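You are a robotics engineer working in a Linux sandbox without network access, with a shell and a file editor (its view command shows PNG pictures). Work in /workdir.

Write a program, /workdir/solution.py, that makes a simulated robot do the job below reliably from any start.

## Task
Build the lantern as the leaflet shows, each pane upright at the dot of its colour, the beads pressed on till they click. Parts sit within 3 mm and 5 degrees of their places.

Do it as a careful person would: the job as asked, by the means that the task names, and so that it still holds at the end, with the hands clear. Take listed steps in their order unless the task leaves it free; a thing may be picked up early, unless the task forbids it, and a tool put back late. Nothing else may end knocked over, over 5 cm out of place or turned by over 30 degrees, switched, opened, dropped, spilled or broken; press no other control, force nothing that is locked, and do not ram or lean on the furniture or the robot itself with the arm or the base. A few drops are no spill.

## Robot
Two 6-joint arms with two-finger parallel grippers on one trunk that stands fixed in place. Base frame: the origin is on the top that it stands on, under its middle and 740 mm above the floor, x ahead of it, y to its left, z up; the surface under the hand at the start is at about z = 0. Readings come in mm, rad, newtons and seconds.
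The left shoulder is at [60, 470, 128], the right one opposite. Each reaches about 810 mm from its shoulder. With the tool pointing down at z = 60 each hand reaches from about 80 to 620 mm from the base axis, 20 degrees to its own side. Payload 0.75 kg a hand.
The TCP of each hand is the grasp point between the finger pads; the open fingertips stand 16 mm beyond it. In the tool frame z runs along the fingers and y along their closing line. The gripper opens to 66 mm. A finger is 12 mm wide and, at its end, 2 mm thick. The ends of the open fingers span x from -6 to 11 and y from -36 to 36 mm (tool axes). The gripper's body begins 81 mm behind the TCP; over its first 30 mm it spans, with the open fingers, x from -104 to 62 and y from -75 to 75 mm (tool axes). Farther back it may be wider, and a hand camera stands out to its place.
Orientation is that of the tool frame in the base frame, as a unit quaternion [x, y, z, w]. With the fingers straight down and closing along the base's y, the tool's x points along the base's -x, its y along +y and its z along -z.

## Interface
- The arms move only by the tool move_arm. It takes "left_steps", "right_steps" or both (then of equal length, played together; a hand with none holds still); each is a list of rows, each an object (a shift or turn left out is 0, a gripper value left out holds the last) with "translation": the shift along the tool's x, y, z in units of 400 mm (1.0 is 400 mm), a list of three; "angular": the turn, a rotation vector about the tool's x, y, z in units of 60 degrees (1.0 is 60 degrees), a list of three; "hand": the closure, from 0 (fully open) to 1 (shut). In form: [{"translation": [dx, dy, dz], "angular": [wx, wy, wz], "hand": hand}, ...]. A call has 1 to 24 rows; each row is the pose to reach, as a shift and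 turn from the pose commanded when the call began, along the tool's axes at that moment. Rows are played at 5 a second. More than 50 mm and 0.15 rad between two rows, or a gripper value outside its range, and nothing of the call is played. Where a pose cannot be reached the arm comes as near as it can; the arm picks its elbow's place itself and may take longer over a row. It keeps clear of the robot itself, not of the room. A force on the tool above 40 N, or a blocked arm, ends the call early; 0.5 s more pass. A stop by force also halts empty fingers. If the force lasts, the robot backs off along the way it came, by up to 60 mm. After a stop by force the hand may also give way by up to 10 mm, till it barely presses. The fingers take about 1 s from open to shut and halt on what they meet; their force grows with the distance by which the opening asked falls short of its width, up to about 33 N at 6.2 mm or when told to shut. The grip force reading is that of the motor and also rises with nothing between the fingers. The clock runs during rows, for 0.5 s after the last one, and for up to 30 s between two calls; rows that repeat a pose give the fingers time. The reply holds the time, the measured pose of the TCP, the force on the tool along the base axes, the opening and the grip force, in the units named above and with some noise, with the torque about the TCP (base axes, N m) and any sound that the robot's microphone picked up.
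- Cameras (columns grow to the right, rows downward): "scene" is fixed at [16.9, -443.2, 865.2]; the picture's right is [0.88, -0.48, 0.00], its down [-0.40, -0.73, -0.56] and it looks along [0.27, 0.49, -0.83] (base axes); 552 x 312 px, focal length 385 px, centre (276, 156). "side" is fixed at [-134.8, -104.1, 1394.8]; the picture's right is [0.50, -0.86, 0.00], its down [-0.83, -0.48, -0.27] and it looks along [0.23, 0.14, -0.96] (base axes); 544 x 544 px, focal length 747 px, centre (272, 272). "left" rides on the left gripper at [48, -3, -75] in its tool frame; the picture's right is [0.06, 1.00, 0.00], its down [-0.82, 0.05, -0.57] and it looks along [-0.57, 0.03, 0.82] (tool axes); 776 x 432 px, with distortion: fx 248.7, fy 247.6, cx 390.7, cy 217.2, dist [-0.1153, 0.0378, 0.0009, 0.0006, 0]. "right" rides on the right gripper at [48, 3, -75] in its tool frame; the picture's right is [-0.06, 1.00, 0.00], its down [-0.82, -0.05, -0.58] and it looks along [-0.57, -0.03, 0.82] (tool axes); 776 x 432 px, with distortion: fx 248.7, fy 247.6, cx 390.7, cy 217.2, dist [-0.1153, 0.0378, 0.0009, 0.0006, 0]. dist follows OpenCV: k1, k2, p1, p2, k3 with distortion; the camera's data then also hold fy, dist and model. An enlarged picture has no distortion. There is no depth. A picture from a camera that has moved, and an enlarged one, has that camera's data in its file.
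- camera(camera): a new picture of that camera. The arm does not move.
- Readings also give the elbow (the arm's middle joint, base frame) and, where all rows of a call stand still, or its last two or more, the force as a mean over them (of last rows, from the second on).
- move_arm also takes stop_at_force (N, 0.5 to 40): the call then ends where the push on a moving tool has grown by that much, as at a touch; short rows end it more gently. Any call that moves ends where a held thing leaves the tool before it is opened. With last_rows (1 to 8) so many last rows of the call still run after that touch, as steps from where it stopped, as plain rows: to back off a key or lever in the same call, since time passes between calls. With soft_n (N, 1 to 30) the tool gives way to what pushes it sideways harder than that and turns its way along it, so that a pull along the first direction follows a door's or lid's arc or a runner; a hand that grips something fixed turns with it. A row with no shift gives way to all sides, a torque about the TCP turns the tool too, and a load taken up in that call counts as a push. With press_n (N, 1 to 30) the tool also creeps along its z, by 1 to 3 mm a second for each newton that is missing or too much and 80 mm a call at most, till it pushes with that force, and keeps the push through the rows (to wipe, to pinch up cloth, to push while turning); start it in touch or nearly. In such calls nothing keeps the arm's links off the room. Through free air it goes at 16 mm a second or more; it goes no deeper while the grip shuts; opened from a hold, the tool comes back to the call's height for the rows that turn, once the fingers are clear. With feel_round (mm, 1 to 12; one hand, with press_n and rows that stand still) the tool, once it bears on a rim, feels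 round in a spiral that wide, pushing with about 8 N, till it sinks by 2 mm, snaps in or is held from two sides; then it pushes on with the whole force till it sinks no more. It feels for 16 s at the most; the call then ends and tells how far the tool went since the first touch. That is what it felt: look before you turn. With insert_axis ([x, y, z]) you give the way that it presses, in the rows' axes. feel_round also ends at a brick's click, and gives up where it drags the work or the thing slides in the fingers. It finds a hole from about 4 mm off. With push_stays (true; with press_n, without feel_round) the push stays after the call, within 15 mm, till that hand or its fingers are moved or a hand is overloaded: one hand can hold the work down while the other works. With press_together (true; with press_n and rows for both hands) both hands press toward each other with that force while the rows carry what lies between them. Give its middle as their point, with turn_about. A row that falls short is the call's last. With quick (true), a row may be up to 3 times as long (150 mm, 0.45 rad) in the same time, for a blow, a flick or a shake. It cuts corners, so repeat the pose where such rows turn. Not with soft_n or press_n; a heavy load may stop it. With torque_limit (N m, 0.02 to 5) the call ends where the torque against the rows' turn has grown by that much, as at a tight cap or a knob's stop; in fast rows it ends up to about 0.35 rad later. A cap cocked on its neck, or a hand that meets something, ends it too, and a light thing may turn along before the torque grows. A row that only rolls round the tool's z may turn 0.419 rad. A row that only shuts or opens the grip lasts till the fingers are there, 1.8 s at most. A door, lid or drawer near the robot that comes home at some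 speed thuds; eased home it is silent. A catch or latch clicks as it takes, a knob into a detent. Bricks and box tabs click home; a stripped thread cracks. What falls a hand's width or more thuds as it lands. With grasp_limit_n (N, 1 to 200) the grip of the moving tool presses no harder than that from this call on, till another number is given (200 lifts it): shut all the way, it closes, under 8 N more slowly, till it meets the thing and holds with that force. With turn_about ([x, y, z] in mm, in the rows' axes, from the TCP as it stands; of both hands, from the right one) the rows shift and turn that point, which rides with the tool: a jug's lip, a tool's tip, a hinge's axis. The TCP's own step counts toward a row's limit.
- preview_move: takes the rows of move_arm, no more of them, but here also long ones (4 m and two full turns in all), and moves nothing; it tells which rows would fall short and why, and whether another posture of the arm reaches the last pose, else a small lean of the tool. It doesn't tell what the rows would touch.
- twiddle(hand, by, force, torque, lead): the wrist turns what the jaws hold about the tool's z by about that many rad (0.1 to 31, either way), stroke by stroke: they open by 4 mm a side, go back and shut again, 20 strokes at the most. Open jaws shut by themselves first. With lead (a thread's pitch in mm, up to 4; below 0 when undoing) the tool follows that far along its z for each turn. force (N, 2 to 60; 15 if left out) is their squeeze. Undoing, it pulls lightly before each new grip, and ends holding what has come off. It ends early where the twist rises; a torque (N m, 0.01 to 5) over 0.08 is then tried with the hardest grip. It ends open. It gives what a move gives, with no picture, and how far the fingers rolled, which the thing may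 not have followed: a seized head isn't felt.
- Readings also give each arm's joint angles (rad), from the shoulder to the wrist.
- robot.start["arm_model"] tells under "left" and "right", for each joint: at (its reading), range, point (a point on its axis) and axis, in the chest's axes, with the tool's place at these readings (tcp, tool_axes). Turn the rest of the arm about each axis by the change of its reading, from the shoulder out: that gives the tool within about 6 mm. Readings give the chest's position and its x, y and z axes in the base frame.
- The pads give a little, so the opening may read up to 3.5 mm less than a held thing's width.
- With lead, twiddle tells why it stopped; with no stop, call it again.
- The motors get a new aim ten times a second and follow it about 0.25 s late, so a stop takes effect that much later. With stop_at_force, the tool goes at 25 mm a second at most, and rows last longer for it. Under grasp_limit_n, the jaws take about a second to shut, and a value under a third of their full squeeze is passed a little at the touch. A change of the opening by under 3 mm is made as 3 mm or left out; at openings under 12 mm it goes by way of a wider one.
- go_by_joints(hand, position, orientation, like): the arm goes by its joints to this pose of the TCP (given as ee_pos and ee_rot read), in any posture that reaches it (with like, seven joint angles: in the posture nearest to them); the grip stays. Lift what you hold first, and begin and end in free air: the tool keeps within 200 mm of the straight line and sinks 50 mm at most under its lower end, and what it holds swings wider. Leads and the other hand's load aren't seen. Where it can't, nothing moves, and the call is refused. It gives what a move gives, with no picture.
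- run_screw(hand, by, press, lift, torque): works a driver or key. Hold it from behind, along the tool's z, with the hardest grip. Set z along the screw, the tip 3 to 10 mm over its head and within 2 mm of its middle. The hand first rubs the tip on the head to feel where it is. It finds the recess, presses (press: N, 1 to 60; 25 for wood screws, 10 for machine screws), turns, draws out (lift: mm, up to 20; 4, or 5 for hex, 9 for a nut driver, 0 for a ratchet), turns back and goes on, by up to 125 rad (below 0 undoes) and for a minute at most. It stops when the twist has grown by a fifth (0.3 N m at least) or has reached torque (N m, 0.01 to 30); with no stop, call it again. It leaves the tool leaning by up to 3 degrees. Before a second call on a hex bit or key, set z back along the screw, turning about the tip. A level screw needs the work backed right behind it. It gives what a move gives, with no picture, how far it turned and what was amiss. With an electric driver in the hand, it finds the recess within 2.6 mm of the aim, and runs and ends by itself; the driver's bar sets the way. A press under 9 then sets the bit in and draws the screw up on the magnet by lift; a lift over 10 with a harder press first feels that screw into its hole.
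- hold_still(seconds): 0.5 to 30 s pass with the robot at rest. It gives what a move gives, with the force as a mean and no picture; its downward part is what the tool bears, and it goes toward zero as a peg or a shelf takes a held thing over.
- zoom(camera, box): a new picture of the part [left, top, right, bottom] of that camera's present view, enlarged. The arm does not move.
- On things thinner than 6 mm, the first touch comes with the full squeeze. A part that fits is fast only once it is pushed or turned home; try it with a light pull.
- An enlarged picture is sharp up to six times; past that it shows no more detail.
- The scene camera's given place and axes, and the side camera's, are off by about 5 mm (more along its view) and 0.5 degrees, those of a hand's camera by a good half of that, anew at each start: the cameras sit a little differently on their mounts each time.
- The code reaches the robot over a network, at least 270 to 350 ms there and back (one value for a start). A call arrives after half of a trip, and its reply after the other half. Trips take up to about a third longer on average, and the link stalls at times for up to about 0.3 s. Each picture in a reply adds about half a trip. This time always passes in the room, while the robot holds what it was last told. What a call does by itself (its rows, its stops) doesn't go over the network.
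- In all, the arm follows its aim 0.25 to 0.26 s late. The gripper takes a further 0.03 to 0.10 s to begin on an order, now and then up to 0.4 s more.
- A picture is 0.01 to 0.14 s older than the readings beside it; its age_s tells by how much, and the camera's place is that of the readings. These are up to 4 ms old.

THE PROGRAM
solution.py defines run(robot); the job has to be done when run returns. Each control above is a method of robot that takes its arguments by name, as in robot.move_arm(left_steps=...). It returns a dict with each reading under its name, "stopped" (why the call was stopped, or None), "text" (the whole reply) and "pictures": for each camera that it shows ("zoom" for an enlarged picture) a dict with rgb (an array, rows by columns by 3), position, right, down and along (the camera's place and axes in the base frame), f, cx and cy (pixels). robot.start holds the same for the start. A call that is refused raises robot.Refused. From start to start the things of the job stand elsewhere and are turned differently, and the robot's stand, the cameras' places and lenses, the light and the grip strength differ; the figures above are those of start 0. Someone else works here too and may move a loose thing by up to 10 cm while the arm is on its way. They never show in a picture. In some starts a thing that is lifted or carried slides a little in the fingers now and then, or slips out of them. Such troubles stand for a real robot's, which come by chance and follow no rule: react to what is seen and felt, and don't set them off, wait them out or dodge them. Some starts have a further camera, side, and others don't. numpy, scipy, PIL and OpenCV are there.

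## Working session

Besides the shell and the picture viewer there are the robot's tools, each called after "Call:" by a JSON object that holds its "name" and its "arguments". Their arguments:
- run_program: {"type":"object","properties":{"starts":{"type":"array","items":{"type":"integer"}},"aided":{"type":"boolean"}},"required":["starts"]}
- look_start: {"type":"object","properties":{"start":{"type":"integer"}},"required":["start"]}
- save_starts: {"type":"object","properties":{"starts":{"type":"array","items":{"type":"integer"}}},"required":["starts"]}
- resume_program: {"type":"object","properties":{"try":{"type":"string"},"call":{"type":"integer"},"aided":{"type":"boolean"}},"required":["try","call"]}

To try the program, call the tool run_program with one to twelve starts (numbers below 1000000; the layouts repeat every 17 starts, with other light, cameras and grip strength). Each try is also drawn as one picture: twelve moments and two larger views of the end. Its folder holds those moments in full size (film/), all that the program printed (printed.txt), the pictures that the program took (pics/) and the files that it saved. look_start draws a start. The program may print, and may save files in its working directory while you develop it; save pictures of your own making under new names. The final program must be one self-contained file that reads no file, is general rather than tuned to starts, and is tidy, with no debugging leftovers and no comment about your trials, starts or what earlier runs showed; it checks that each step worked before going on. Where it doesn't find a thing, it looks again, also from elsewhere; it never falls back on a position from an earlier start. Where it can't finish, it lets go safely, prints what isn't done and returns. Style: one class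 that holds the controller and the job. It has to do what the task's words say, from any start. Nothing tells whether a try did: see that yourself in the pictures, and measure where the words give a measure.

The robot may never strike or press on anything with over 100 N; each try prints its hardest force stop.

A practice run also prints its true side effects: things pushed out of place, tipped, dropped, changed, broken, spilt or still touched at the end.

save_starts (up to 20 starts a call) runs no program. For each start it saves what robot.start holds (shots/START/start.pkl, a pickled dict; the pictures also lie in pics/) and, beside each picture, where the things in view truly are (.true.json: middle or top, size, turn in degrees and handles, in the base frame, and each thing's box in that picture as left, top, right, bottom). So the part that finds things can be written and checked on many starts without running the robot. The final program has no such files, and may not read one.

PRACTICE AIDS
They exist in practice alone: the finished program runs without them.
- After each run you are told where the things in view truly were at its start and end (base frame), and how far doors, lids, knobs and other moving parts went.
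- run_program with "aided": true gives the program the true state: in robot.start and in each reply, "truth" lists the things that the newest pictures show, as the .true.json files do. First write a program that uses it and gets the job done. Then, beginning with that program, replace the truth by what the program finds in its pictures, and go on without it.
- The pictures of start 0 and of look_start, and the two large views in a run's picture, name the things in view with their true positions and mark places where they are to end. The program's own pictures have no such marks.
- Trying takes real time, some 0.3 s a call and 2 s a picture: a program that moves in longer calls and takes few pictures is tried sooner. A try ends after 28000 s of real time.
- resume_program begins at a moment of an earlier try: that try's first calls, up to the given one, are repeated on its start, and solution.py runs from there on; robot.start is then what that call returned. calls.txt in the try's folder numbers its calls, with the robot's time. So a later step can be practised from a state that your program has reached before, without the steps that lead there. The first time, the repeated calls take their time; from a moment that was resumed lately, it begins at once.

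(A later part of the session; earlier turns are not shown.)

```bash
cd /workdir; sed -n 471,891p src/f_job.py
```

```text
        seek(views[:1], views[0], play_of(6, 0.5), self.scene, self.base)
        return views

    def look_again(self):
        """Finds everything anew, from other places each time, till no part is missing."""
        shots = []
        for wide in (30, 70, 110):
            shots = self.look_round(wide) + shots[1:7]
            self.follow_base([self.view(shot) for shot in shots[1:]])
            if self.take_stock(self.settle_views(shots)):
                return

    def survey(self):
        """Gets to know the arms and the table."""
        for hand in HANDS:
            self.play(hand, np.linspace(self.angles(hand), self.angles(hand) + (0, 0.3, 0, 0, 0, 0), 8))
        for wide in (0, 60, 120):
            shots = self.look_round(wide)
            if self.calibrate(shots):
                break
        else:
            raise RuntimeError("the base wasn't seen well enough")
        if not self.take_stock(self.settle_views(shots)):
            self.look_again()
        self.floor = 0.0
        self.table = np.float32([pose_of(t)[:2, 3] for t in self.scene if t.likeness > 0.22] + [arm.root[:2, 3] for arm in self.arms.values()])

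    # ------------------------------------------------------------ choosing grips

    def hold_costs(self, hand, thing, pose, grips, rise, gap, wanted=True):
        """What it costs a hand to hold a thing at a pose, for each way round and each grip. It is
        infinite where the hand can't move in along its fingers or carry the thing up by rise. A
        single grip is one that is made already, and needs less to spare."""
        tools = pose @ ways_round(thing.kind)[:, None] @ grips
        angles = arm_angles(self.arms[hand], np.stack([tools, tools @ shift(z=-BACK), shift(z=rise) @ tools]))
        spare, margin = comfort(self.arms[hand], angles).min(axis=0), 1.0 if len(grips) > 1 else 0.1
        fine = (spare > 0.04 * margin) & (np.abs(angles - angles[0]).max(axis=(0, 3)) < 1) & wanted
        for barred in self.barred[hand]:
            fine &= span(angles, barred).min(axis=0) > 45
        costs = np.full(fine.shape, np.inf)
        if fine.any():
            obstacles = self.obstacles(hand, thing, other_arm=False)
            room = np.min([self.clearance(hand, stage[fine], gap, obstacles) for stage in angles[:2]], axis=0)
            cost = (7 / np.maximum(room, 3)) ** 2 + 0.12 / np.maximum(spare[fine], 0.04) + np.abs(angles[0, fine, 3]) / 4
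            costs[fine] = np.where(room > 2 * margin, cost, np.inf)
        return costs

    def seat_costs(self, hand, thing, seat, grips, wanted=True):
        pose = shift(z=LOOSE[thing.kind] * (0.5 if len(grips) > 1 else 1)) @ self.base.local @ seat
        return self.hold_costs(hand, thing, pose, grips, HOVER - pose[2, 3], GRIPS[thing.hold].width + 14, wanted)

    def table_costs(self, hand, thing, pose, grips, wanted=True):
        return self.hold_costs(hand, thing, pose, grips, LIFT, GRIPS[thing.hold].opening, wanted)

    def free_spots(self, thing):
        """Poses on the table with room for a thing, those that suit both arms best first."""
        spots = np.array(list(itertools.product(range(60, 460, 20), range(-300, 301, 20))), float)
        spots = spots[[cv2.pointPolygonTest(cv2.convexHull(self.table), spot, False) >= 0 for spot in spots]]
        cloud = self.obstacles(HANDS[0], thing, other_arm=False)[0][0].data
        room = cKDTree(cloud[cloud[:, 2] < 150, :2]).query(spots)[0] - np.linalg.norm(thing.shape.boxes[0, 1, :2])
        far = np.max([np.linalg.norm(spots - arm.root[:2, 3], axis=1) for arm in self.arms.values()], axis=0)
        merits = np.where(room > 14, np.minimum(room, 70) - far / 2.5, -np.inf)
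        while np.isfinite(merits.max()):
            spot = spots[merits.argmax()]
            merits[np.linalg.norm(spots - spot, axis=1) < 45] = -np.inf
            for angle in (0, 25, -25) if thing.shape.symmetry < 24 else (0,):
                yield shift(*spot) @ turn(Z, angle * DEG)

    def relays(self, hand, thing, grips, costs, ends):
        """Ways to go on by setting a thing down, for either hand to take it anew."""
        new_grips = grip_poses(thing.hold)[0]
        for spot in itertools.islice(self.free_spots(thing), 24):
            put = costs + self.table_costs(hand, thing, spot, grips, np.isfinite(costs)).min(axis=0)
            if np.isfinite(put.min()):
                on = min((self.table_costs(taker, thing, spot, new_grips, np.isfinite(end)) + end).min() for taker, end in ends.items())
                if np.isfinite(on):
                    yield SimpleNamespace(cost=put.min() + on + 6, grip=put.argmin(), spot=spot, taking=None)

    def handovers(self, hand, thing, grips, costs, ends):
        """Ways to go on by passing a pane to the other hand in the air."""
        taker, gap = OTHER[hand], GRIPS["pane"].opening
        new_grips = (ways_round("pane")[:, None] @ grip_poses("pane")[0]).reshape(-1, 4, 4)
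        sums = costs[:, None] + np.tile(ends[taker], 2)
        x, y, z, yaw, roll = (part.ravel() for part in np.meshgrid(
            (180, 260, 340), (-120, 0, 120), (220, 290), np.arange(0, 360, 20) * DEG, np.arange(-40, 41, 20) * DEG))
        spots = shift(x, y, z) @ turn(Z, yaw) @ turn(Y, roll)
        body = link_points(gap)[2]
        tree, bulky = cKDTree(body), body[:, 2] < -40
        for pair in np.argsort(sums, axis=None)[:np.isfinite(sums).sum()]:
            give, take = np.unravel_index(pair, sums.shape)
            apart = tree.query(apply(inv(grips[give]) @ new_grips[take], body))[0]
            if apart.min() < 12 or apart[bulky].min() < 35:
                continue
            angles = {h: arm_angles(self.arms[h], np.stack([spots @ grip, spots @ grip @ shift(z=-BACK)]))
                      for h, grip in ((hand, grips[give]), (taker, new_grips[take]))}
            spare = np.min([np.minimum(comfort(self.arms[h], a), 0.6) - np.abs(a[..., 3]) / 10 for h, a in angles.items()], axis=(0, 1))
            for i in np.argsort(-spare)[:min(4, np.sum(spare > 0.05))]:
                room = min(self.clearance(h, a[:, i], gap, self.obstacles(h, thing, other_arm=False)).min() for h, a in angles.items())
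                if room > ROOM:
                    yield SimpleNamespace(cost=sums[give, take] + 0.3 / spare[i] + 20 / apart.min() + 6, grip=give, spot=spots[i], taking=new_grips[take])
                    break

    def way_on(self, hand, thing, grips, costs, seat):
        """Which of these grips, at these costs so far, gets a thing to its seat best. The answer
        holds the spot where the thing changes grip on its way, if it must."""
        direct = costs + self.seat_costs(hand, thing, seat, grips, np.isfinite(costs)).min(axis=0)
        ways = [SimpleNamespace(cost=direct.min() + 30 * (thing.misses > 1), grip=direct.argmin(), spot=None)]
        if ways[0].cost > 12 and np.isfinite(costs.min()):
            new_grips, extras = grip_poses(thing.hold)
            ends = {taker: extras + self.seat_costs(taker, thing, seat, new_grips).min(axis=0) for taker in HANDS}
            ways += itertools.islice((self.handovers if thing.kind == "pane" else self.relays)(hand, thing, grips, costs, ends), 4)
        return min(ways, key=lambda way: way.cost)

    def choose(self, things, seat):
        """The thing, the hand and the grip to begin with."""
        grips, extras = grip_poses(things[0].hold)
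        ends = {hand: self.seat_costs(hand, things[0], seat, grips).min(axis=0) for hand in HANDS}
        starts = [(thing, hand, extras + self.table_costs(hand, thing, pose_of(thing), grips)) for thing in things for hand in HANDS]
        starts.sort(key=lambda start: min((start[2] + ends[start[1]]).min(), start[2].min() + 12))
        for thing, hand, costs in starts:
            way = self.way_on(hand, thing, grips, costs.min(axis=0), seat)
            if np.isfinite(way.cost):
                return thing, hand, ways_round(thing.kind)[costs[:, way.grip].argmin()] @ grips[way.grip]
        if things[0].hold == "light":
            things[0].hold = "flame"
            return self.choose(things[:1], seat)
        raise RuntimeError(f"no hand can bring a {things[0].kind} to its place")

    def seats(self):
        """What goes where on the base, in the leaflet's order."""
        rods = np.array(CORNERS) * PITCH
        steps = [("light", None, shift(z=DECK))] + [("post", None, shift(*rod, DECK)) for rod in rods]
        steps += [("pane", colour, turn(Z, self.dots[colour] * QUARTER) @ shift(PITCH, 0, DECK) @ turn(Z, QUARTER)) for colour in PANE_COLOURS]
        return steps + [("roof", None, shift(z=POST_TOP))] + [("bead", None, shift(*rod, ROOF_TOP)) for rod in rods]

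    # ------------------------------------------------------------ taking and setting down

    def go_to(self, hand, pose, gap=None):
        self.travel(hand, arm_angles(self.arms[hand], pose), gap)

    def holds(self, hand, thing):
        return -4.5 < self.gap(hand) - GRIPS[thing.hold].width < 3 and self.gap(hand) > 0.6

    def close_on(self, hand, thing, grip):
        """Moves in along the fingers and shuts them on a thing."""
        pose = pose_of(thing, self.tools())
        there = self.settle(hand, pose @ grip @ shift(z=-28), 2.5, 2) and self.settle(hand, pose @ grip, 1.2, 4)
        if there:
            self.set_gap(hand, 0)
        if not (there and self.holds(hand, thing)):
            self.set_gap(hand, GRIPS[thing.hold].opening)
            self.slide(hand, self.tool(hand) @ shift(z=-BACK))
            raise RuntimeError(f"the fingers missed the {thing.kind}")
        thing.parent, thing.local, thing.misses = hand, inv(self.tool(hand)) @ pose, 0
        thing.local[1, 3] = 0.0

    def take(self, hand, thing, grip):
        """Picks a thing up from the table or the block."""
        self.park(OTHER[hand])
        self.set_gap(hand, GRIPS[thing.hold].opening)
        self.go_to(hand, pose_of(thing) @ grip @ shift(z=-BACK))
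        stand = thing.parent or thing
        stand.local = shift(z=-stand.local[2, 3]) @ stand.local
        play = np.array([3, 3, 0.6, 0, 0, 5 * DEG]) if stand.shape.symmetry < 24 else FLAT * play_of(3, 0)
        views = [self.look(hand, np.vstack([corners(stand), corners(thing)]) + self.rng.normal(0, 8, (16, 3)))]
        if not self.locate(stand, views, play):
            raise RuntimeError(f"the {thing.kind} isn't where it was")
        self.close_on(hand, thing, grip)
        self.slide(hand, shift(z=LIFT) @ self.tool(hand))

    def let_go(self, hand, parent):
        """Opens the fingers a little and draws them back. The load then rides on parent."""
        thing, tool = self.load(hand), self.tool(hand)
        thing.local = (inv(pose_of(parent)) if parent else np.eye(4)) @ tool @ thing.local
        thing.parent = parent
        self.set_gap(hand, GRIPS[thing.hold].width + 14)
        self.slide(hand, tool @ shift(z=-BACK))

    def watch(self, hand, points, along=None):
        """Views of what a hand holds and of these points: from its own camera, and from the other
        hand's in two directions. That one then stays, looking along a line if one is given."""
        watcher = OTHER[hand]
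        shown = np.vstack([points, corners(self.load(hand), self.tools())])
        angles, sights, share = self.viewpoints(watcher, shown, (20, 30, 42), (260, 340, 430, 520), (-60, -30, 0, 30, 60))
        far = np.linalg.norm(tool_pose(self.arms[watcher], angles)[:, :3, 3] - shown.mean(axis=0), axis=1)
        merits, level = 2 * share - far / 1500, unit(sights[:, :2])
        crossing = np.abs(level[:, None, 0] * level[:, 1] - level[:, None, 1] * level[:, 0])
        extras = (merits + 1.2 * crossing).max(axis=1, initial=0) if along is None else 1.5 * np.minimum(np.abs(level @ along[:2]), 0.93)
        last = self.best_free(watcher, angles, merits + extras)
        self.go_best(watcher, angles, merits + 1.2 * crossing[last])
        views = [self.look(watcher, shown)]
        self.travel(watcher, angles[last])
        return views + [self.look(watcher, shown), self.look(hand, shown)]

    def measure(self, thing, views, searches=()):
        """Fits a held thing and the base to the views, after searches of these widths. Returns
        whether both were found."""
        turns = np.array([1.5, 3, 1.5]) * DEG * (1 if thing.shape.symmetry < 24 else 0.2)
        in_hand, on_table, before = np.r_[2.5, 1, 2.5, turns], FLAT * play_of(2, 1.5), [t.local for t in self.scene]
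        for width in searches:
            seek(views, self.base, on_table * width, self.scene)
            seek(views, thing, in_hand * width, self.scene)
        firm = 0.25 if searches else 0.05
        unknowns = [(thing, in_hand * firm), (self.base, on_table * firm)] + [(view, VIEW_PLAY * 2 * firm) for view in views]
        unknowns += [(post, np.eye(6)[5] * 0.5 * DEG) for post in self.scene if post.seated and post.kind == "post"]
        shares = refine(views, unknowns, self.scene, (8, 4, 2))
        built = np.array([shares.get(id(t), (0, 0)) for t in self.scene if rides_on(t, self.base)])
        if shares.get(id(thing), (0, 0))[0] > LEAST[thing.kind] and built[:, 0] @ built[:, 1] > 0.4 * built[:, 1].sum():
            return True
        for other, local in zip(self.scene, before):
            other.local = local
        return False

    def mouth(self, seat, thing):
        """Points round the place where a part enters its seat."""
        return apply(self.base.local @ seat, oblong(*thing.shape.boxes[0, 1, :2], ENTRY[thing.kind] + 2))

    def line_up(self, hand, seat):
        """Brings a hand's load over its seat and measures both. Returns the seat, turned as suits."""
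        thing = self.load(hand)
        grip = inv(thing.local)
        seat = seat @ ways_round(thing.kind)[self.seat_costs(hand, thing, seat, grip[None])[:, 0].argmin()]
        hover = shift(z=HOVER - seat[2, 3]) @ self.base.local @ seat @ grip
        if not span(arm_angles(self.arms[hand], hover), self.angles(hand)) < 30:
            self.park(OTHER[hand])
            self.go_to(hand, hover)
        marks = apply(self.base.local, np.vstack([oblong(PITCH, PITCH, ROD_TIP), oblong(50, 50, DECK)]))
        along = (self.base.local @ seat)[:3, 0] if thing.kind == "pane" else None
        views = self.watch(hand, np.vstack([marks] + 2 * [self.mouth(seat, thing)]), along)
        if not (self.measure(thing, views, (1, 0.3)) or self.measure(thing, views, (3, 1, 0.3))):
            raise RuntimeError(f"the {thing.kind} or the base isn't where it should be")
        return seat

    def groove_line(self, seat):
        """How a pane's seat is off its place for the way that its posts have turned on their rods."""
        posts = [t.local for t in self.scene if t.seated and t.kind == "post"]
        offsets = []
        for side in (-1, 1):
            post = min(posts, key=lambda pose: np.linalg.norm(pose[:3, 3] - apply(seat, (side * PITCH, 0, 0))))
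            offsets.append(-side * 9.7 * np.clip(post[1, 0], -0.07, 0.07))
        return shift(y=np.mean(offsets)) @ turn(Z, (offsets[1] - offsets[0]) / 65)

    def over(self, hand, seat, height):
        """The tool's pose that puts its load so high above a seat."""
        thing = self.load(hand)
        seat = seat @ self.groove_line(seat) if thing.kind == "pane" else seat
        return shift(z=height) @ self.base.local @ seat @ inv(thing.local)

    def height(self, hand, seat):
        """How high a hand's load is above a seat."""
        return self.tool(hand)[2, 3] - self.over(hand, seat, 0)[2, 3]

    def look_close(self, hand, seat):
        """Measures a hand's load and its seat anew, from where the cameras are."""
        thing = self.load(hand)
        mouth = self.mouth(seat, thing)
        shown = np.vstack([mouth + skin([box(16, 16, -25, 30)], 99)[:, None]]).reshape(-1, 3)
        whole = np.vstack([corners(self.base), corners(thing, self.tools())])
        return self.measure(thing, [self.look(OTHER[hand], shown), self.look(hand, whole)])

    def poise(self, hand, seat, height):
        """Lowers a load to a height above its seat till it stands true there. Each time it first
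        swings a little aside, so that the joints come the same way and miss by the same."""
        thing, pose = self.load(hand), self.over(hand, seat, height)
        marks = apply(thing.local, oblong(*thing.shape.boxes[0, 1, :2] / 2, 0))
        path = arm_angles(self.arms[hand], shift(z=np.array([6, 7, 7, 6, 4, 2, 0, 0])) @ pose)
        path[1:3] += (0.005, 0, 0, 0.005, 0, 0.008)
        for count in range(6):
            if not self.play(hand, path):
                raise RuntimeError(f"the {hand} arm was stopped over the base")
            miss = np.linalg.norm(apply(self.tool(hand) - pose, marks) * (1, 1, 0.4), axis=1).max()
            self.note(hand, seat, f"poise {miss:.1f}")
            if miss < 0.6 + 0.12 * count:
                return
            self.make_up(hand, pose, 0.8 if miss > 1.5 else 0.5)

    def sink(self, hand, pose, foot, end, most):
        """Lowers the tool to a height above a pose, or till something snaps. Where it sticks, it
        pushes straight down at its point foot, harder each time, with so many N at most. Returns
        the height that it got to."""
        arm, drive, snaps, force = self.arms[hand], self.drives[hand], self.snaps, 0
        height = self.tool(hand)[2, 3] - pose[2, 3]
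        while height > end + 1.2 and force <= most and self.snaps == snaps:
            aim = height - 2 if force else max(height - 12, end - 1.5)
            drive.goal = arm_angles(arm, shift(z=height) @ pose)
            going = self.slide(hand, shift(z=aim) @ pose, 2.5, force * push_lead(arm, drive.goal, foot))
            before, height = height, self.tool(hand)[2, 3] - pose[2, 3]
            self.note(hand, pose, f"sink {aim:.1f} {force}", foot)
            if not going:
                return height
            if abs(height - aim) < 2.5:
                self.make_up(hand, shift(z=height) @ pose, 0.4)
            force = 0 if height < before - 3 else force + 5
        self.play(hand, [arm_angles(arm, shift(z=height) @ pose)] * 2)
        return height

    def lower(self, hand, seat, end, most):
        return self.sink(hand, self.over(hand, seat, 0), self.load(hand).local[:3, 3], end, most)

    def enter(self, hand, seat):
        """Gets a load started into its seat, by light touches in and round its middle. Returns
        whether it is."""
        thing, phase = self.load(hand), self.rng.uniform(0, 2 * np.pi)
        entry = ENTRY[thing.kind]
        inside = entry - min(3.5, 0.45 * entry)
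        self.slide(hand, self.over(hand, seat, entry + 10), 4)
        for count in range(5):
            if not self.look_close(hand, seat):
                return False
            aim = seat @ shift(*apply(turn(Z, phase + count * QUARTER), (1.3 * (count > 0), 0, 0)))
            self.poise(hand, aim, entry + 2.5)
            if self.lower(hand, aim, max(entry - 6, 0), 5 * (thing.kind != "bead")) < inside:
                return self.look_close(hand, seat) and self.height(hand, seat) < inside + 0.5
            self.slide(hand, self.over(hand, aim, entry + 8), 3)
        return False

    def press_top(self, hand, bead):
        """Presses a bead that sits on its rod with the shut fingers."""
        pose, tips = self.tool(hand), np.array([(-6, 0, 16.0), (7, 0, 16)])
        tip = tips[apply(pose, tips)[:, 2].argmin()]
        pose = shift(*apply(pose_of(bead), (0, 0, 18)) - apply(pose, tip)) @ pose
        self.set_gap(hand, 0)
        if self.settle(hand, shift(z=8) @ pose, 1.5, 3):
            self.sink(hand, pose, tip, -5, 30)
        self.slide(hand, shift(z=35) @ pose)

    def insert(self, hand, seat):
        """Puts a hand's load into its seat and lets go. Returns whether it got there."""
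        thing, snaps = self.load(hand), self.snaps
        height = np.inf
        if self.enter(hand, seat):
            height = self.lower(hand, seat, 1.0, 15) if thing.kind != "bead" else 0
        if height > LOOSE[thing.kind]:
            thing.misses += 1
            self.slide(hand, self.over(hand, seat, HOVER - seat[2, 3]), 4)
            return False
        if thing.kind != "bead" or self.snaps == snaps:
            self.lower(hand, seat, *((-4, 20) if thing.kind == "bead" else (min(height, 2) - 2, 0)))
        self.let_go(hand, self.base)
        thing.local, thing.seated = shift(*seat[:3, 3]) if thing.kind == "post" else seat, True
        if thing.kind == "bead" and self.snaps == snaps:
            self.press_top(hand, thing)
        self.locate(thing, [self.look(OTHER[hand], np.vstack([corners(thing), corners(self.base)]))], play_of(1, 1))
        thing.local = shift(*seat[:3, 3]) if thing.kind == "post" else seat
        return True

    def set_down(self, hand, spot):
        """Stands a hand's load on the table."""
        thing = self.load(hand)
        grip = inv(thing.local)
        spot = spot @ ways_round(thing.kind)[self.table_costs(hand, thing, spot, grip[None])[:, 0].argmin()]
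        self.park(OTHER[hand])
        self.go_to(hand, shift(z=LIFT) @ spot @ grip)
        self.slide(hand, shift(z=-2) @ spot @ grip, 4)
        self.let_go(hand, None)
        thing.local = shift(*thing.local[:2, 3]) @ turn(Z, np.arctan2(*thing.local[1::-1, 0]))

    def hand_over(self, hand, spot, taking):
        """Passes a hand's load to the other one."""
        thing, taker = self.load(hand), OTHER[hand]
        self.park(taker)
        self.go_to(hand, spot @ inv(thing.local))
        views = self.watch(hand, np.zeros((0, 3)))
        if not self.locate(thing, views, play_of(2.5, 2.5)):
            raise RuntimeError(f"the {thing.kind} isn't seen in the hand")
        self.set_gap(taker, GRIPS[thing.hold].opening)
        self.go_to(taker, pose_of(thing, self.tools()) @ taking @ shift(z=-BACK))
        self.locate(thing, [self.look(taker, corners(thing, self.tools()))], play_of(1, 0.5))
        self.close_on(taker, thing, taking)
        self.set_gap(hand, GRIPS[thing.hold].opening)
        self.slide(hand, self.tool(hand) @ shift(z=-BACK))

    def advance(self, kind, colour, seat):
        """Takes a part one stage nearer to its seat. Returns whether it is there."""
        hand = next((hand for hand in HANDS if self.load(hand)), None)
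        if hand is None:
            things = [t for t in self.scene if t.kind == kind and t.colour == colour and not t.seated]
            things.sort(key=lambda t: -t.likeness)
            things = things[:STOCK.get(kind, 1) - sum(t.seated and t.kind == kind and t.colour == colour for t in self.scene)]
            if not things:
                raise RuntimeError(f"a {kind} is missing")
            thing, hand, grip = self.choose(things, seat)
            self.take(hand, thing, grip)
        thing = self.load(hand)
        way = self.way_on(hand, thing, inv(thing.local)[None], np.zeros(1), seat)
        if way.spot is None:
            return self.insert(hand, self.line_up(hand, seat))
        if way.taking is None:
            self.set_down(hand, way.spot)
        else:
            self.hand_over(hand, way.spot, way.taking)
        return False

    def recover(self):
        """After trouble: forgets what has left the fingers, and looks where everything is."""
        for hand in HANDS:
            if self.load(hand) and not self.holds(hand, self.load(hand)):
                self.scene = [t for t in self.scene if t.parent != hand]
        self.look_again()

    def fit(self, kind, colour, seat):
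        """Gets one part into its seat."""
        for _ in range(12):
            try:
                if self.advance(kind, colour, seat):
                    return
            except (RuntimeError, self.robot.Refused) as trouble:
                print(f"Looking again: {trouble}.")
                self.recover()
        raise RuntimeError(f"the {kind} can't be fitted")

    def build(self):
        self.survey()
        for step in self.seats():
            self.fit(*step)
        for hand in HANDS:
            self.park(hand)


def run(robot):
    Lantern(robot).build()
```

```bash
cd /workdir; cat src/b_shapes.py src/d_calib.py
```

```text
from a_head import *
#<<<

# ---------------------------------------------------------------- shapes

PITCH = 42.0        # from the base's middle to a row of rods
DECK = 20.0         # top of the base plate
POST_TOP = 110.0
ROOF_TOP = 116.0
ROD_TIP = 124.0
DOT_OUT = 52.5      # from the base's middle to a dot
SLOTS = (-75.0, -25.0, 25.0, 75.0)
PANE_COLOURS = ("green", "blue", "red", "yellow")

# Hue and its play in degrees, then the ranges of saturation and of brightness (the table's is 1).
COLOURS = {
    "white": (45, 32, 0.045, 0.24, 0.95, 99.0),
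    "paper": (45, 45, 0.025, 0.15, 0.85, 99.0),
    "cream": (44, 12, 0.10, 0.29, 0.45, 99.0),
    "wood": (33, 6, 0.30, 0.68, 0.36, 99.0),
    "brown": (22, 9, 0.22, 0.66, 0.12, 1.00),
    "orange": (19, 9, 0.56, 9.0, 0.45, 99.0),
    "teal": (172, 16, 0.35, 9.0, 0.20, 99.0),
    "green": (118, 38, 0.20, 9.0, 0.20, 99.0),
    "blue": (222, 28, 0.22, 9.0, 0.20, 99.0),
    "red": (3, 17, 0.40, 9.0, 0.35, 99.0),
    "yellow": (42, 9, 0.56, 9.0, 0.40, 99.0),
    "robot": (0, 360, 1e-6, 0.32, 0.001, 0.32),
    "table": (0, 360, 1e-6, 0.14, 0.30, 2.20),
}


def circle(radius, z, at=(0, 0), count=32):
    angles = np.arange(count) * 2 * np.pi / count
    return np.c_[at[0] + radius * np.cos(angles), at[1] + radius * np.sin(angles), np.full(count, z)]


def oblong(half_x, half_y, z, at=(0, 0), corner=0.0):
    if not corner:
        return np.array([(at[0] + i * half_x, at[1] + j * half_y, z) for i, j in CORNERS], float)
    arcs = circle(corner, z, at, 12)[np.arange(4)[:, None] * 3 + np.arange(4) - 12]
    return np.vstack(arcs + oblong(half_x - corner, half_y - corner, 0)[:, None])


def box(half_x, half_y, bottom, top, at=(0, 0)):
    return np.array([(at[0] - half_x, at[1] - half_y, bottom), (at[0] + half_x, at[1] + half_y, top)], float)


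def edges(start, end, face, other_face, outward, sharp):
    """Rows of: both ends, the normals of both faces, the way out of the colour, and whether the
    edge shows even where it is no outline."""
    parts = np.broadcast_arrays(start, end, face, other_face, outward)
    return np.c_[np.concatenate(parts, axis=-1).reshape(-1, 15), np.full(parts[0].size // 3, sharp)]


def loft(rings, sharp_rings=(), sharp_sides=False, place=np.eye(4)):
    """The edges of a convex body through rings that are stacked along z."""
    rings = apply(place, np.array(rings))
    ahead = np.roll(rings, -1, axis=1)
    sides = unit(np.cross(ahead[1:] - rings[:-1], rings[1:] - ahead[:-1]))
    cap = np.broadcast_to(place[:3, 2], sides[:1].shape)
    faces = np.concatenate([-cap, sides, cap])
    behind = np.roll(sides, 1, axis=1)
    return np.vstack([edges(rings[:-1], rings[1:], sides, behind, sides + behind, sharp_sides)]
                     + [edges(rings[i], ahead[i], faces[i], faces[i + 1], faces[i] + faces[i + 1], i in sharp_rings)
                        for i in range(len(rings))])


def mark(ring, face=(0, 0, 1), filled=False):
    """A closed line on a face; filled, it is the outline of a patch of colour."""
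    ahead = np.roll(ring, -1, axis=0)
    return edges(ring, ahead, face, face, unit(np.cross(ahead - ring, face)) * filled, True)


def slab(half_x, half_y, height, bevel):
    """A plate with rounded edges."""
    angles = np.linspace(0, QUARTER, 4)
    rims = [(bevel * (1 - np.cos(a)), bevel * (1 - np.sin(a))) for a in angles[::-1]]
    rims += [(bevel * (1 - np.cos(a)), height - bevel * (1 - np.sin(a))) for a in angles]
    return loft([oblong(half_x - inset, half_y - inset, z, corner=bevel - inset + 0.1) for inset, z in rims])


def skin(boxes, spacing):
    """Points over the surfaces of boxes."""
    points = []
    for low, high in boxes:
        counts = np.ceil((high - low) / spacing).astype(int) + 1
        grid = np.array(list(itertools.product(*map(np.linspace, low, high, counts))))
        points.append(grid[np.any((grid == low) | (grid == high), axis=1)])
    return np.vstack(points)


def shape(lines, boxes, signs=(), symmetry=4, spacing=8.0):
    """lines: pairs of a colour and its edges. signs: what shows the thing from afar, as a weight,
    a colour and the points where that colour is (or, with a weight below 0, is not)."""
    return SimpleNamespace(edges=np.vstack([part for _, part in lines]),
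                           colours=np.concatenate([[colour] * len(part) for colour, part in lines]),
                           boxes=np.array(boxes), cloud=skin(boxes, spacing), signs=signs, symmetry=symmetry)


@functools.cache
def base_shape():
    lines, boxes = [("white", slab(62, 62, DECK, 3.0))], [box(62, 62, 0, DECK), box(22, 22, DECK, DECK + 4.6)]
    for at in np.array(CORNERS) * PITCH:
        lines += [("wood", loft([oblong(4, 4, DECK, at), oblong(4, 4, 112, at), oblong(2.7, 2.7, 116, at)], (0,), True)),
                  ("wood", loft([circle(r, z, at, 16) for r, z in ((2.7, 116), (3, 121), (3, 123), (2, ROD_TIP))]))]
        boxes.append(box(4, 4, DECK, ROD_TIP, at))
    dots = circle(DOT_OUT, DECK, count=4)
    lines += [("dot", mark(circle(6, DECK, at, 24), filled=True)) for at in dots]
    signs = [(1.0, "white", oblong(56, 56, DECK, corner=12)), (-1.0, "white", oblong(80, 80, 10, corner=20)),
             (1.0, "dot", dots), (-1.0, "dot", circle(32, DECK, count=8)),
             (1.0, "wood", np.vstack([oblong(PITCH, PITCH, z) for z in (45, 100)]))]
    return shape(lines, boxes, signs)


@functools.cache
def post_shape():
    lines = [loft([oblong(12, 12, 0), oblong(12, 12, 90)], (0, 1), True)]
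    for z, face in ((0, -1), (90, 1)):
        lines.append(mark(oblong(4.3, 4.3, z), (0, 0, face)))
        lines += [mark(apply(side, oblong(2.5, 2, z, (9.5, 0))), (0, 0, face))[:3] for side in turn(Z, np.arange(4) * QUARTER)]
    for side in turn(Z, np.arange(4) * QUARTER):
        lines.append(mark(apply(side, np.array([(12, 2, 0), (12, 2, 90), (12, -2, 90), (12, -2, 0)])), side[:3, 0])[::2])
    signs = [(1.0, "brown", np.vstack([circle(5, z, count=4) for z in (10, 45, 80)])),
             (-0.7, "brown", np.vstack([circle(32, z, count=8) for z in (10, 80)])), (0.3, "table", circle(36, 0, count=8))]
    return shape([("brown", np.vstack(lines))], [box(12, 12, 0, 90)], signs)


@functools.cache
def roof_shape():
    holes = [mark(oblong(4.4, 4.4, 6, at)[::-1], filled=True) for at in np.array(CORNERS) * PITCH]
    lines = [("teal", np.vstack([loft([oblong(59, 59, 0), oblong(59, 59, 6)], (0, 1), True)] + holes)),
             ("white", loft([oblong(17, 17, 30), oblong(1, 1, 42)], (0,), True))]
    signs = [(1.0, "teal", oblong(52, 52, 6, corner=10)), (-1.0, "teal", oblong(74, 74, 6, corner=20))]
    return shape(lines, [box(59, 59, 0, 6), box(17, 17, 6, 33), box(8, 8, 33, 42)], signs)


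@functools.cache
def light_shape():
    lines = [("cream", loft([circle(19, 0), circle(19, 15), circle(18, 16)])),
             ("wood", loft([circle(r, z, count=16) for r, z in ((3, 16), (4.8, 23), (0.6, 36))]))]
    signs = [(1.0, "cream", circle(12, 13, count=8)), (-1.0, "cream", circle(34, 8, count=12)),
             (0.3, "wood", circle(1, 25, count=1)), (0.5, "table", circle(36, 0, count=8))]
    return shape(lines, [box(19, 19, 0, 16), box(4.8, 4.8, 16, 36)], signs, symmetry=24)


@functools.cache
def bead_shape():
    lines = [("orange", loft([circle(r, z) for r, z in ((6.6, 0), (9, 4.2), (9, 14), (7, 18))], (3,)))]
    signs = [(1.0, "orange", circle(3, 9, count=4)), (-1.0, "orange", circle(20, 9, count=12)),
             (0.4, "table", circle(22, 0, count=8))]
    return shape(lines, [box(9, 9, 0, 18)], signs, symmetry=24, spacing=6.0)


@functools.cache
def pane_shape(colour):
    faces = [oblong(34.5, 44.5, z, corner=3.0) for z in (-1.5, 1.5)]
    lines = [(colour, loft(faces, (0, 1), place=shift(z=44.5) @ turn(X, QUARTER)))]
    return shape(lines, [box(34.5, 1.5, 0, 89)], symmetry=2, spacing=6.0)


@functools.cache
def block_shape():
    between = np.array([(x, y, 18) for x in (-86, -50, 0, 50, 86) for y in (-30, 0, 30)])
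    tops = np.array([(x, y, 80) for x in SLOTS for y in (-24, 24)])
    signs = [(1.0, "wood", between), (-1.0, "wood", oblong(110, 58, 10, corner=20)), (1.0, "dot", tops)]
    return shape([("wood", slab(92, 40, 22, 2.0))], [box(92, 40, 0, 22)], signs, symmetry=2)


@functools.cache
def leaflet_shape():
    """A sheet that leans back on its stand, with its frame at the middle of its lower edge."""
    lean = np.array([0, 140, 262]) / 297
    sheet = lambda across, up: np.array([(x, 0, 0) + s * lean for x in across for s in up])
    rim = sheet((210, -210), (0, 297))[[0, 1, 3, 2]]
    signs = [(1.0, "paper", sheet((-195, -100, 0, 100, 195), (12, 150, 285))),
             (-1.0, "paper", np.vstack([sheet((-235, 235), (12, 150, 285)), sheet((-150, 0, 150), (-25, 322))])),
             (0.3, "table", sheet((-180, -90, 0, 90, 180), (0,)) - (0, 30, 0))]
    steps = [box(210, 97 - 14 * i, 0, 53 * (i + 1), (0, 97 + 14 * i)) for i in range(5)]
    form = shape([("paper", mark(rim, np.cross((1, 0, 0), lean), filled=True))], steps, signs, symmetry=1, spacing=500)
    form.cloud = np.vstack([sheet(np.linspace(-210, 210, 22), np.linspace(0, 297, 16)), skin(steps[-1:], 40)])
    return form


SHAPES = {"base": base_shape, "post": post_shape, "roof": roof_shape, "light": light_shape, "bead": bead_shape,
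          "block": block_shape, "leaflet": leaflet_shape}
from c_vision import *
#<<<

# ---------------------------------------------------------------- calibration
# An arm's errors: six angle offsets, a twist of its foot and a twist of its camera's mount.

ERROR_PLAY = np.array([0.02, 0.015, 0.015, 0.05, 0.05, 0.05] + [5.0] * 3 + [0.012] * 3 + [4.0] * 3 + [0.006] * 3)


def corrected_arm(nominal, errors):
    return SimpleNamespace(root=nominal.root @ twist(errors[6:12]), links=nominal.links, offsets=errors[:6],
                           low=nominal.low + errors[:6], high=nominal.high + errors[:6],
                           camera=nominal.camera @ twist(errors[12:]))


def solve_errors(nominal, sightings, base_pose):
    """The errors of both arms and the base's pose that best explain how the base was seen. A
    sighting is a hand, its angles as read and the base's pose in its camera. Also returns by how
    many mm each sighting is missed."""
    marks = np.vstack([oblong(60, 60, DECK), oblong(PITCH, PITCH, ROD_TIP)])
    hands = np.array([hand for hand, _, _ in sightings])
    angles = np.array([read for _, read, _ in sightings])
    seen = apply(np.array([pose for _, _, pose in sightings]), marks)

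    def unpack(x):
        errors = {hand: six * ERROR_PLAY for hand, six in zip(HANDS, x[3:].reshape(2, -1))}
        return errors, base_pose @ shift(*x[:2] * 50) @ turn(Z, x[2] * 0.3)

    def misses(x):
        errors, base = unpack(x)
        expected = np.zeros_like(seen)
        for hand in HANDS:
            arm, rows = corrected_arm(nominal[hand], errors[hand]), hands == hand
            expected[rows] = apply(inv(tool_pose(arm, angles[rows] + arm.offsets) @ arm.camera) @ base, marks)
        return (expected - seen) * (1, 1, 0.4)

    x = np.zeros(3 + 2 * len(ERROR_PLAY))
    for loss, scale in (("linear", 1.0), ("cauchy", 3.0)):
        x = least_squares(lambda v: np.r_[misses(v).ravel() / 0.25, v], x, loss=loss, f_scale=scale, max_nfev=25).x
    return *unpack(x), np.sqrt(np.mean(np.sum(misses(x) ** 2, axis=2), axis=1))
```

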